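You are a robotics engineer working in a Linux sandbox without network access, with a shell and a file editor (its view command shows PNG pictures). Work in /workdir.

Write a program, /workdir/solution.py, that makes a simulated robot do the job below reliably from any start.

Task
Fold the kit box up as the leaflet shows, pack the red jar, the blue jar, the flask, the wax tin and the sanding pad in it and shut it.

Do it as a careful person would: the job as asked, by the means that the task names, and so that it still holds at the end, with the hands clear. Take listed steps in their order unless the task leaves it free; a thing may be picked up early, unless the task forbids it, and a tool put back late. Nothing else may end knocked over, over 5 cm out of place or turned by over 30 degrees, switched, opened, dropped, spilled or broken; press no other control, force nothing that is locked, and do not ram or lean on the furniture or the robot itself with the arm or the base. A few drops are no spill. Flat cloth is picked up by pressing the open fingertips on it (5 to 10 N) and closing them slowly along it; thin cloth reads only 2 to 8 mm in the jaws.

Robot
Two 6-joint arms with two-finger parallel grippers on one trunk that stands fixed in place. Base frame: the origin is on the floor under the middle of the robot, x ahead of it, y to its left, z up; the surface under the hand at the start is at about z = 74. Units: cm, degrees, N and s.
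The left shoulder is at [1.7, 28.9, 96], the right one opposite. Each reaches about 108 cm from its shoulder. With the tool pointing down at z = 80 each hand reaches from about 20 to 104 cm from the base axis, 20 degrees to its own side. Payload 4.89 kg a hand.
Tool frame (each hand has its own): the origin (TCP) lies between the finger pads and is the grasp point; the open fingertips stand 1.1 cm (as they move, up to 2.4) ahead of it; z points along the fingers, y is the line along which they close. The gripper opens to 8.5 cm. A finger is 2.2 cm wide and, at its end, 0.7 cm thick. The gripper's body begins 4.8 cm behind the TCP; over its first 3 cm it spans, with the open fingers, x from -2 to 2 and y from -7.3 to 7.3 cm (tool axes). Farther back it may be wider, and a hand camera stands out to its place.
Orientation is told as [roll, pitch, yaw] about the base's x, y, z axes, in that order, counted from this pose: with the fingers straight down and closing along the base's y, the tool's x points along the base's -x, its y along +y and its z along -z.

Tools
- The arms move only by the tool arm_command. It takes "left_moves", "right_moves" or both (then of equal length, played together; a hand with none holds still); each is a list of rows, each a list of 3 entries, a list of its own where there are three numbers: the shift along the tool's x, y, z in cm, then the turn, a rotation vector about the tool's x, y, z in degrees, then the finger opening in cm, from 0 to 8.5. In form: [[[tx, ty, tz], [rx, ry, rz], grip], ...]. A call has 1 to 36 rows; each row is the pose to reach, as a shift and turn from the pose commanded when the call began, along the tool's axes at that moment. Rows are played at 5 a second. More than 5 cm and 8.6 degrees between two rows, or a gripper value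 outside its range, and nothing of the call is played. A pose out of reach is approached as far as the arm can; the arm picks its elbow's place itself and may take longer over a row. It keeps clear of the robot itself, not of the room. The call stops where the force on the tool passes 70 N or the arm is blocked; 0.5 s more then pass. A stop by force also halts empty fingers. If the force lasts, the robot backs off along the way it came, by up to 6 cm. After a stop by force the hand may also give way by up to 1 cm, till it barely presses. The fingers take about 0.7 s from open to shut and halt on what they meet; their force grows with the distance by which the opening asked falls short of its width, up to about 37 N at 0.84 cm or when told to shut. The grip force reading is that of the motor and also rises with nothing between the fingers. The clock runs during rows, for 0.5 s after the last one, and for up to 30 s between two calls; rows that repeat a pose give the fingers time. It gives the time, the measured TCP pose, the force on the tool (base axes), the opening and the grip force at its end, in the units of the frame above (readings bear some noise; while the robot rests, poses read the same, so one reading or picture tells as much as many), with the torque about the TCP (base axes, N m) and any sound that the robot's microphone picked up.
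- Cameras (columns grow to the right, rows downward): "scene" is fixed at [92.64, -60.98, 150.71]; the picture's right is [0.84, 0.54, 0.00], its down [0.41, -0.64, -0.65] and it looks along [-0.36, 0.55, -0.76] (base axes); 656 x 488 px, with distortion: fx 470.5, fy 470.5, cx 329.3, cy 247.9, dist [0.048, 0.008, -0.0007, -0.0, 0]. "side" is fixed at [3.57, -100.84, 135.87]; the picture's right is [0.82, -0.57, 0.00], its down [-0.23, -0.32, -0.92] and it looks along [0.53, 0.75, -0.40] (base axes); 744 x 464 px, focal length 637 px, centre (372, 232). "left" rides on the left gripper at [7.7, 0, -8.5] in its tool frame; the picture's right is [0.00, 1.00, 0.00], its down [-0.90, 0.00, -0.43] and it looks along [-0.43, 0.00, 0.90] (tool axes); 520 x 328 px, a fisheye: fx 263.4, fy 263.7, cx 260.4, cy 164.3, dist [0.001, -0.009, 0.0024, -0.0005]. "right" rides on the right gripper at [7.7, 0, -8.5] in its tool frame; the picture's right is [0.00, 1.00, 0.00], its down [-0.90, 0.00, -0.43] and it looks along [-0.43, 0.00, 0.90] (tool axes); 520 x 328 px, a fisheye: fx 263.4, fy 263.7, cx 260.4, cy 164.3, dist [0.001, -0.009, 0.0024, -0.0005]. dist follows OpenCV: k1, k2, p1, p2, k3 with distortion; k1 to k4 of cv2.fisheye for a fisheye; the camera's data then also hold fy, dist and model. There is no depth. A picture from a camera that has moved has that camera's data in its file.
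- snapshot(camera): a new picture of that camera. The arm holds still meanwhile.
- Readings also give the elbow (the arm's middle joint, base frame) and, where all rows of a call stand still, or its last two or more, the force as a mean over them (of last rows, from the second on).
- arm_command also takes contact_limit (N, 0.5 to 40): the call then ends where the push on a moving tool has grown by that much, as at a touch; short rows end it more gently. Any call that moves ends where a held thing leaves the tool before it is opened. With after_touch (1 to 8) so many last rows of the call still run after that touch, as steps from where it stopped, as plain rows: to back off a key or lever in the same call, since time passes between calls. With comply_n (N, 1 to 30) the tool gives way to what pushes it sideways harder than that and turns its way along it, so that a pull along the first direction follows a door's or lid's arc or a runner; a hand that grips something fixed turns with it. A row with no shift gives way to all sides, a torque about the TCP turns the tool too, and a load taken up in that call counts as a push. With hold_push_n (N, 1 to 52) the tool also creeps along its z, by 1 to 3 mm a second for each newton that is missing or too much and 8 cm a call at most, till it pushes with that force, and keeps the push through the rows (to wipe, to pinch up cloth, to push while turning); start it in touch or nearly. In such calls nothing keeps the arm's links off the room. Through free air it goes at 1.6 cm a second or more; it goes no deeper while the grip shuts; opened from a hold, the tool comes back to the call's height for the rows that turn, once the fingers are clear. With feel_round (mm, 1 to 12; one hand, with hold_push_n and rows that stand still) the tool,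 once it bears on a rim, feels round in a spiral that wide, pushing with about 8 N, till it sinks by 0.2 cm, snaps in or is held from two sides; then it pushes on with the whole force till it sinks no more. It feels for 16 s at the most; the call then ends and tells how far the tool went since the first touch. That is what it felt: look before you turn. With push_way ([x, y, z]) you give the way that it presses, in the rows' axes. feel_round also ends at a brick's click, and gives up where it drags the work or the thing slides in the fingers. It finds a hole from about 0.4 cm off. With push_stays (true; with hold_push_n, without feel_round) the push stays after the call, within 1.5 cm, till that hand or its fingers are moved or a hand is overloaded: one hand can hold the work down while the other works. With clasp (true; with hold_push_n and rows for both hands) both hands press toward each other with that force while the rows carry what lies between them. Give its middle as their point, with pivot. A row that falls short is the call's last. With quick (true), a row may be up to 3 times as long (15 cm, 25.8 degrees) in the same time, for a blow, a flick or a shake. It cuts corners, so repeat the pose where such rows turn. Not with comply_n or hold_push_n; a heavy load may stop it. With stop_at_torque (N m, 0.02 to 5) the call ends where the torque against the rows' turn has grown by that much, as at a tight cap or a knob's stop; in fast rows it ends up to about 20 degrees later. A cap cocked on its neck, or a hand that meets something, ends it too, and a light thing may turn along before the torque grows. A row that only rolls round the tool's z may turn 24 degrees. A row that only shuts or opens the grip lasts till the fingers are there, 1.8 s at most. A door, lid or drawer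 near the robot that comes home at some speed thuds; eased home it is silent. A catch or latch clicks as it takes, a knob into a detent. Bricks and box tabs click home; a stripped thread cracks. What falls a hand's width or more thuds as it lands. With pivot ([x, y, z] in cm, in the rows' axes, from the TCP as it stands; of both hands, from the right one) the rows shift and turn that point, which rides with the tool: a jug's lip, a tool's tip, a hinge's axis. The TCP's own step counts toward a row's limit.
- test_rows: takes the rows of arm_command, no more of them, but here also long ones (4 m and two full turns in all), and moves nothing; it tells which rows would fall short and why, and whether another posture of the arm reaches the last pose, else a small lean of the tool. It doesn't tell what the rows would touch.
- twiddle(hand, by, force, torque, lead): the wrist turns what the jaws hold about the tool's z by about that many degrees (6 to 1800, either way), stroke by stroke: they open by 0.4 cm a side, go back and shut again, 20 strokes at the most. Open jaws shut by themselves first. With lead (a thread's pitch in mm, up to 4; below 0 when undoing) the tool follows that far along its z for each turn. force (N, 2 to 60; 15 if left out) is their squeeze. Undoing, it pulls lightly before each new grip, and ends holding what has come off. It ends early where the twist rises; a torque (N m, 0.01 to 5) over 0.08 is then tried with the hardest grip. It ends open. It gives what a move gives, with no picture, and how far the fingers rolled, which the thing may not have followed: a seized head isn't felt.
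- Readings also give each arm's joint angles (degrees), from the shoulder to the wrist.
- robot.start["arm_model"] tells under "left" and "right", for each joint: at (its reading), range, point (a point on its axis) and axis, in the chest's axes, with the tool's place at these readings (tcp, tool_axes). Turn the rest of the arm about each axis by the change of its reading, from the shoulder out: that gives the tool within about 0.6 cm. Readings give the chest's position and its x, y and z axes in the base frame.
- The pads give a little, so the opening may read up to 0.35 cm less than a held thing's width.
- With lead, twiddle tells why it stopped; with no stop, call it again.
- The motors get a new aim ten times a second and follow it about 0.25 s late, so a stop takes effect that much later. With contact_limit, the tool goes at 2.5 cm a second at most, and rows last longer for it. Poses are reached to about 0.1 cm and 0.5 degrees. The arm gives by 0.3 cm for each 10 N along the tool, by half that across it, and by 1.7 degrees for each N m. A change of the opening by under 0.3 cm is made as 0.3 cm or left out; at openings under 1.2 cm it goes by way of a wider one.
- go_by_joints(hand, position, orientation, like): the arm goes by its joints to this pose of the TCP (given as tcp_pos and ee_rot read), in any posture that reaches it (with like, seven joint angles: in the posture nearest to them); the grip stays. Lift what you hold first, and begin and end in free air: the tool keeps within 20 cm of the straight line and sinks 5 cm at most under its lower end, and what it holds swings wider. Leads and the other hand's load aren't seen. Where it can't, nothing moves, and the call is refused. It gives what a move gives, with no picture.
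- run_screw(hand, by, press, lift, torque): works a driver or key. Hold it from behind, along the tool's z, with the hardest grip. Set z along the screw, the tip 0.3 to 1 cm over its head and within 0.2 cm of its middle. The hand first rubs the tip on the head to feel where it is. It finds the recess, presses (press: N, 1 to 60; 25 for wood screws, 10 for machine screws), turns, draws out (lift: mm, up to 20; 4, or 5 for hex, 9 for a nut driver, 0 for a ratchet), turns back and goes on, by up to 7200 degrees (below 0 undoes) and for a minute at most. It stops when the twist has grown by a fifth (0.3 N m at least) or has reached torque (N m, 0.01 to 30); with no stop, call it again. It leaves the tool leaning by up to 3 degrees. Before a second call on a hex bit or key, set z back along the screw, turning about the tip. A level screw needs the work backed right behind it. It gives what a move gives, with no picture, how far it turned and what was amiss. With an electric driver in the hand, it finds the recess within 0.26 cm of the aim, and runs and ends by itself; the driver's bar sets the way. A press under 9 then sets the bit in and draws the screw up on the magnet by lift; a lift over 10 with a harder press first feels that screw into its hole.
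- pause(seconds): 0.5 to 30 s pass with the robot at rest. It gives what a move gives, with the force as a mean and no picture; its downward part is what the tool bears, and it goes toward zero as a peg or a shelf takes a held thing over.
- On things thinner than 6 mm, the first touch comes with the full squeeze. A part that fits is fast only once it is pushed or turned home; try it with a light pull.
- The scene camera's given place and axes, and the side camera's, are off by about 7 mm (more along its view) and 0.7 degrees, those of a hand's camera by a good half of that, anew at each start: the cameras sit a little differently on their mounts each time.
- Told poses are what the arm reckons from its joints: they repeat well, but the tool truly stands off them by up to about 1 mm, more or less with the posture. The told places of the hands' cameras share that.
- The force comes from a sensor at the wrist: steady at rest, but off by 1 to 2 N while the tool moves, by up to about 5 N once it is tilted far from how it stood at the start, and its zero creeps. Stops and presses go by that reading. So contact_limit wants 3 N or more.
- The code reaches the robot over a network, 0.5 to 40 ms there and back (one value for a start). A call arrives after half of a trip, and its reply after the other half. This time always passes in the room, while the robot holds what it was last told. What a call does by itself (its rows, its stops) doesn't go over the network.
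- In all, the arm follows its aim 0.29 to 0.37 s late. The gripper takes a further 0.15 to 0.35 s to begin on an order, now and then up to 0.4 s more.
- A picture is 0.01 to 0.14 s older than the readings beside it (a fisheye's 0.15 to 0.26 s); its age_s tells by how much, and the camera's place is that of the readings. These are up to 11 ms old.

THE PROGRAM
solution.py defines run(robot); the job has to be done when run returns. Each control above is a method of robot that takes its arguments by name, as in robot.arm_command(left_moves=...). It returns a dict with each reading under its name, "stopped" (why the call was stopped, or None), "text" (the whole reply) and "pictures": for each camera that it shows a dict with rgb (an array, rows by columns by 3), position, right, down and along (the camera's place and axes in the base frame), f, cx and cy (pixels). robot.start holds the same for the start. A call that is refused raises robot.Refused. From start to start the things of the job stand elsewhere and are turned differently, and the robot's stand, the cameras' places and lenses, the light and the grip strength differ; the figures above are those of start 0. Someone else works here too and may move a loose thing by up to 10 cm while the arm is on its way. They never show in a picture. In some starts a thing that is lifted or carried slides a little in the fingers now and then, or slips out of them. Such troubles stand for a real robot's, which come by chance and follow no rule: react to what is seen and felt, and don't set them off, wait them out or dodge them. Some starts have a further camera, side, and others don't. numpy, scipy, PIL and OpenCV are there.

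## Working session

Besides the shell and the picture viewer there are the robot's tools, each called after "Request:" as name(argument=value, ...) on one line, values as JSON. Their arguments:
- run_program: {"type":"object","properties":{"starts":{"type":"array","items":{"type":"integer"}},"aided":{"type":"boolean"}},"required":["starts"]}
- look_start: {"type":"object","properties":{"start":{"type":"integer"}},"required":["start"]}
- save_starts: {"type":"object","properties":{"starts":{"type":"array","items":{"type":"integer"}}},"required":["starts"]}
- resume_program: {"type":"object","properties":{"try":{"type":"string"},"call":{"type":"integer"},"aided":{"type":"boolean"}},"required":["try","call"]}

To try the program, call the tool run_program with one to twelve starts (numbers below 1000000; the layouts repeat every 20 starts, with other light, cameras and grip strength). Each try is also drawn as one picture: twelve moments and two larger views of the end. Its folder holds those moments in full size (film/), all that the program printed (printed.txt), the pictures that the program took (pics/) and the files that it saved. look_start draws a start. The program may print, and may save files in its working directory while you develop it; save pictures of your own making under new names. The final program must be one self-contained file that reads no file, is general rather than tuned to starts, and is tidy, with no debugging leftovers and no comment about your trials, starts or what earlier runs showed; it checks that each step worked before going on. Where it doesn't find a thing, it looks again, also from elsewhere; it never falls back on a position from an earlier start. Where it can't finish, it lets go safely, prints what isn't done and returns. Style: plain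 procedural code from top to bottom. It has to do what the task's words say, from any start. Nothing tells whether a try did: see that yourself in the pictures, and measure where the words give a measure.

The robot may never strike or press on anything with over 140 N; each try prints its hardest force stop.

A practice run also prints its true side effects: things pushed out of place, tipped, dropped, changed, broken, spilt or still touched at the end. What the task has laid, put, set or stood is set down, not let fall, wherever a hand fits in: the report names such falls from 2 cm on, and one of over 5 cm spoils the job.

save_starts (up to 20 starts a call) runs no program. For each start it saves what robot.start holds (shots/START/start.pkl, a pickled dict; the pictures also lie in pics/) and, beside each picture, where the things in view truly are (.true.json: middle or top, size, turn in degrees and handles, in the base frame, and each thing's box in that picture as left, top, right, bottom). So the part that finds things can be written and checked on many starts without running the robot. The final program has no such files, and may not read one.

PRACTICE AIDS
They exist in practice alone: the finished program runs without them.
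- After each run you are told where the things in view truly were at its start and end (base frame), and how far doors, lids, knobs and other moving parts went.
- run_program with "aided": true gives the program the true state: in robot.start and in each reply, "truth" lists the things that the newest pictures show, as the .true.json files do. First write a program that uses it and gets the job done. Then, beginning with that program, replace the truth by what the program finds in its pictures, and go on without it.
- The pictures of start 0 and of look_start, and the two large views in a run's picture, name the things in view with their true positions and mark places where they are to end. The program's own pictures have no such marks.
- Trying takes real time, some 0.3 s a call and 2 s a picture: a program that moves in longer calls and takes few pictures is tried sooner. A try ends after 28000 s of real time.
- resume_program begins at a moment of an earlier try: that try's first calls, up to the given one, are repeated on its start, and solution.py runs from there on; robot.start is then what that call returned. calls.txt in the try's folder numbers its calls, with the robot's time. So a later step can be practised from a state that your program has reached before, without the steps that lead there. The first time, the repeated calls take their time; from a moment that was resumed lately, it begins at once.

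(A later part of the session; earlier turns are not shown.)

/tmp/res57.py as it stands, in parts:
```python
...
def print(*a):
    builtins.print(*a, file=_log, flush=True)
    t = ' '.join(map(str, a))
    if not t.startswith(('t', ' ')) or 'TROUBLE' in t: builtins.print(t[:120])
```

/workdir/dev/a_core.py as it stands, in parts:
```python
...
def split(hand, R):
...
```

View /workdir/runs/056_start124/film.png

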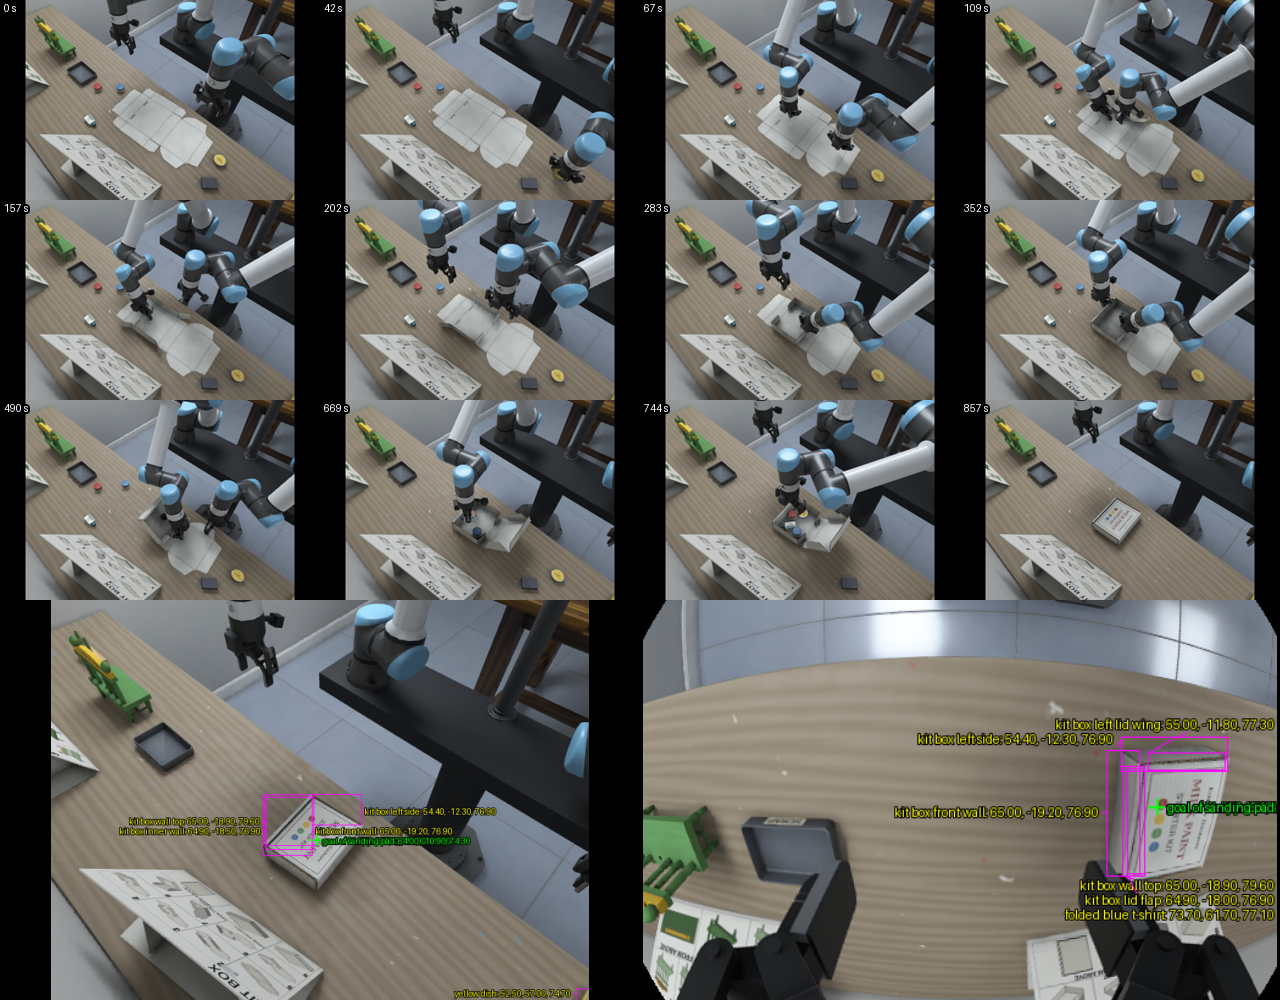

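View /workdir/runs/056_start127/film.png

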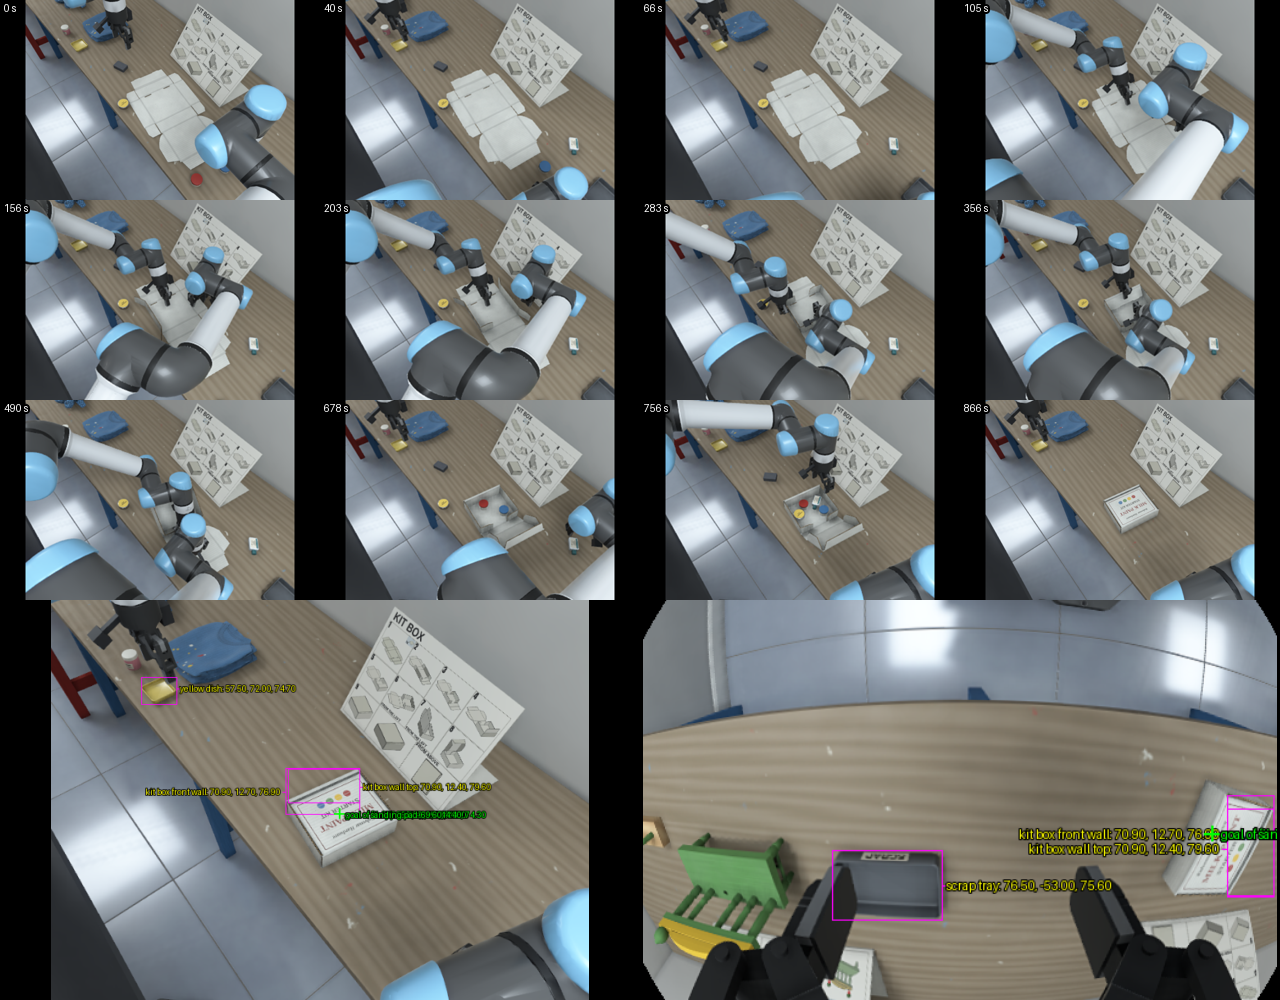

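View /tmp/lids.png

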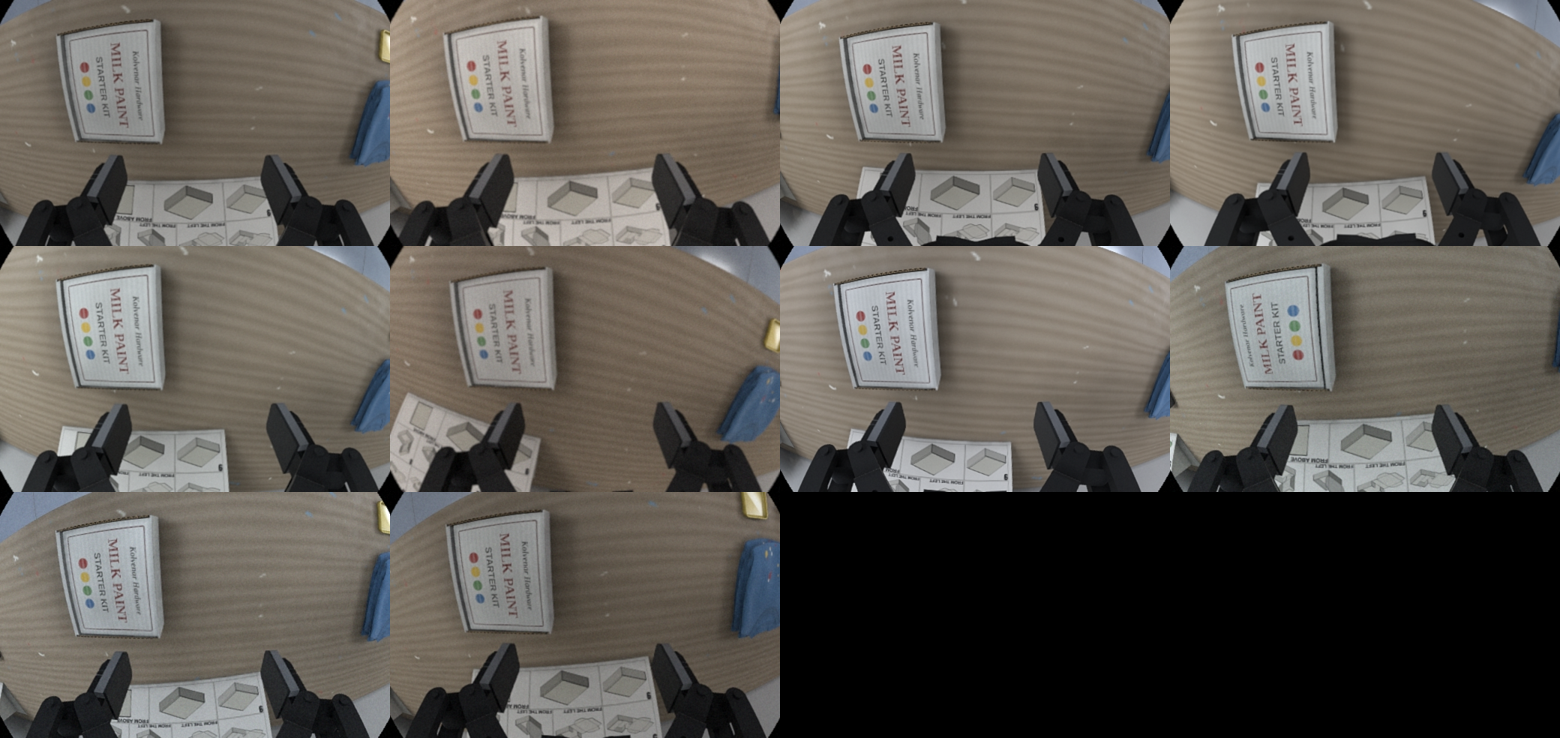

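```bash
cd /workdir && python3 - <<'E'
from PIL import Image
import glob,os
names=[(127,'368_right'),(127,'378_right'),(127,'434_left'),(127,'447_left'),(124,'403_left'),(124,'416_left'),(124,'419_left'),(124,'449_left')]
W=Image.new('RGB',(390*4,246*2))
for i,(s,n) in enumerate(names):
    W.paste(Image.open(f'runs/056_start{s}/pics/{n}.png').resize((390,246)),((i%4)*390,(i//4)*246))
W.save('/tmp/a.png')
for s in range(120,130):
    f=[os.path.basename(p)[:-4].split('_') for p in sorted(glob.glob(f'runs/056_start{s}/pics/*.png'))][4:]
    n=[int(a) for a,b in f]
    print(s, len(n), ' '.join(f"{b-a}{c[1][0]}" for a,b,c in zip(n,n[1:],f[1:])))
E
```

```text
120 54 1r 5l 1r 6l 1r 5l 25l 1r 4l 1r 10l 19l 20l 11l 11l 4l 1r 9r 10r 11r 14r 20r 23r 3l 1r 9l 13l 10l 4l 1r 8l 16l 17l 17l 11l 1r 3l 1r 4r 14r 3r 14r 3r 14r 4l 14l 3l 15l 3l 1r 15r 18l 1r
121 54 1r 5l 1r 6l 1r 5r 18l 1r 10l 21l 19l 12l 11l 3l 1r 9r 11r 10r 15r 19r 23r 4l 1r 8l 14l 10l 4l 1r 8l 16l 16l 17l 11l 1r 3l 1r 4r 14r 3r 10r 4r 13r 3r 14r 4l 14l 3l 14l 3l 1r 15r 18l 1r
122 51 1r 5l 1r 6l 1r 3l 1r 11l 20l 21l 12l 12l 3l 1r 10r 10r 11r 15r 20r 23r 4l 1r 8l 14l 10l 4l 1r 8l 16l 16l 17l 11l 1r 3l 1r 4r 14r 4r 13r 4r 13r 5l 14l 4l 13l 3l 1r 15r 18l 1r
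123 54 1r 5l 1r 6l 1r 10l 1r 5l 19l 1r 10l 20l 19l 11l 11l 4l 1r 9r 10r 11r 15r 19r 24r 3l 1r 9l 12l 10l 4l 1r 8l 17l 16l 17l 11l 1r 3l 1r 4r 14r 3r 14r 3r 14r 4l 15l 3l 14l 3l 1r 15r 17l 1r
124 58 1r 5l 1r 6l 1r 5l 25l 1r 4l 1r 10l 20l 19l 11l 11l 4l 1r 9r 10r 11r 15r 19r 24r 3l 1r 9l 13l 10l 6r 15l 1r 7l 16l 16l 16l 11l 1r 3l 1r 4r 14r 3r 14r 3r 14r 4l 10l 3l 3l 14l 3l 13l 4l 1r 14r 19l 1r
125 58 1r 5l 1r 6l 1r 5l 25l 1r 11l 1r 11l 1r 4l 1r 10l 18l 19l 11l 10l 3l 1r 9r 11r 10r 14r 19r 24r 3l 1r 8l 12l 10l 4l 1r 8l 16l 17l 16l 10l 1r 3l 1r 5r 13r 4r 13r 3r 14r 4l 15l 3l 14l 3l 1r 15r 19l 1r
126 52 1r 5l 1r 6l 1r 5r 18l 1r 10l 21l 19l 12l 11l 3l 1r 9r 11r 10r 15r 19r 25r 3l 1r 9l 12l 10l 4l 1r 8l 16l 18l 15l 11l 1r 3l 1r 5r 13r 4r 13r 4r 13r 5l 14l 4l 13l 3l 1r 15r 19l 1r
127 60 1r 5l 1r 6r 1l 5r 18r 25r 1l 4r 1l 10r 18r 19r 11r 11r 4r 1l 9l 10l 10l 15l 19l 24l 3r 1l 9r 12r 10r 4r 1l 8r 16r 17r 16r 10r 1l 4r 1l 4r 15r 3r 10r 4r 14r 4r 13r 4l 14l 3l 10l 3l 3l 13l 3r 1l 15l 19r 1l
128 57 1r 5l 1r 6l 1r 11l 1r 11l 1r 4l 1r 10l 20l 20l 11l 11l 4l 1r 9r 11r 10r 15r 19r 23r 4l 1r 8l 13l 11l 4l 1r 8l 16l 16l 17l 11l 1r 3l 1r 4r 14r 3r 14r 3r 14r 3r 14r 4l 13l 4l 13l 3l 1r 15r 18l 1r
129 59 1r 5l 1r 6l 1r 5l 18l 25l 1r 4l 1r 10l 20l 19l 11l 11l 3l 1r 9r 11r 10r 14r 19r 23r 3l 1r 9l 13l 10l 4l 1r 8l 16l 16l 17l 10l 1r 4l 1r 4r 14r 3r 13r 4r 13r 3r 14r 4l 14l 3l 14l 3l 14l 3l 1r 14r 19l 1r
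```

View /tmp/a.png

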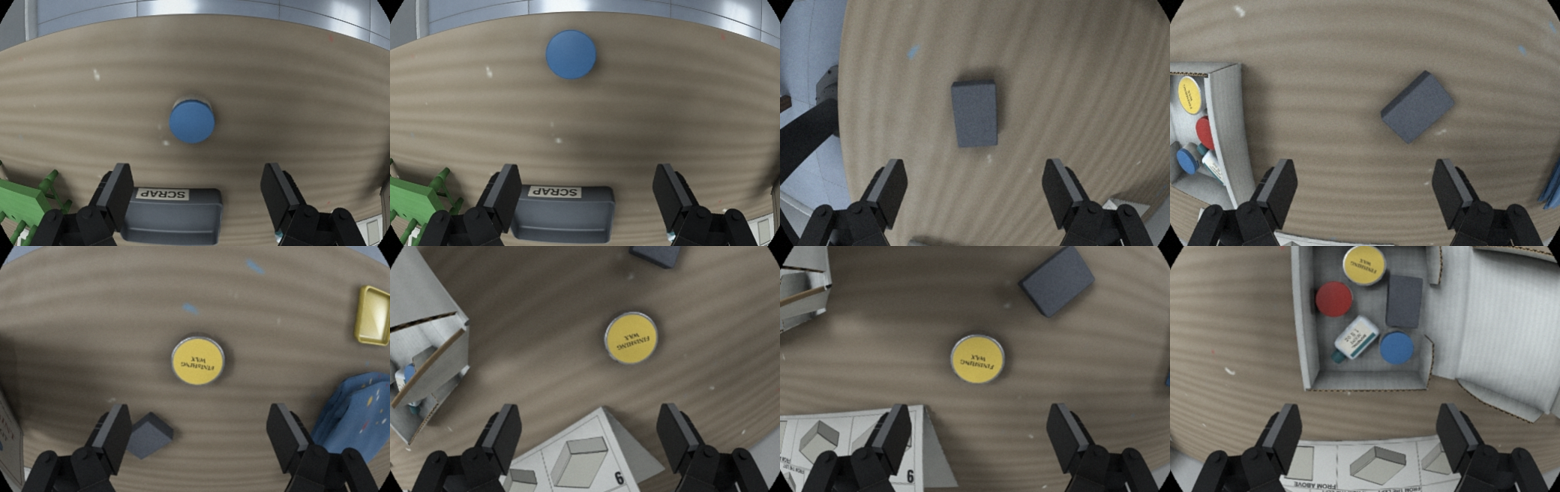

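```bash
cd /workdir && python3 - <<'E'
from PIL import Image, ImageDraw
import glob,os
W=Image.new('RGB',(260*6,164*6))
for r,(s,a,b) in enumerate(((121,-17,-5),(128,-17,-5),(129,-17,-5))):
    f=sorted(glob.glob(f'runs/056_start{s}/pics/*.png'))[a:b]
    for i,p in enumerate(f):
        im=Image.open(p).resize((260,164)); ImageDraw.Draw(im).text((3,3),f'{s} {os.path.basename(p)[:-4]}',fill='red')
        W.paste(im,((i%6)*260,(2*r+i//6)*164))
W.save('/tmp/a.png')
E
```

```text
(no output)
```

View /tmp/a.png

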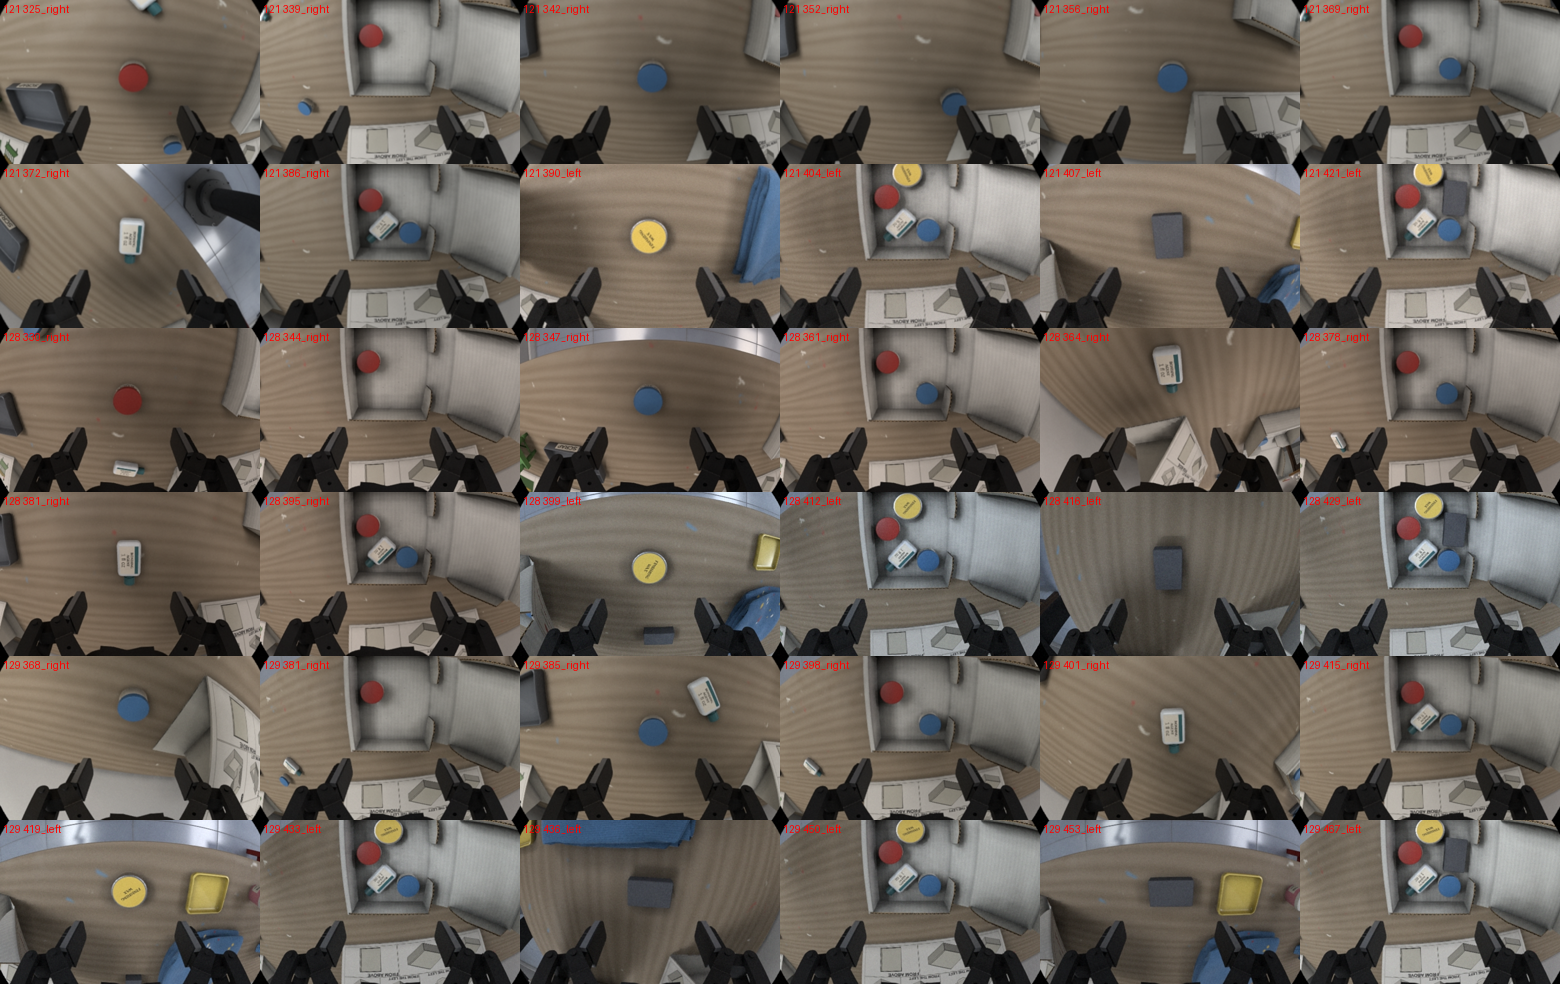

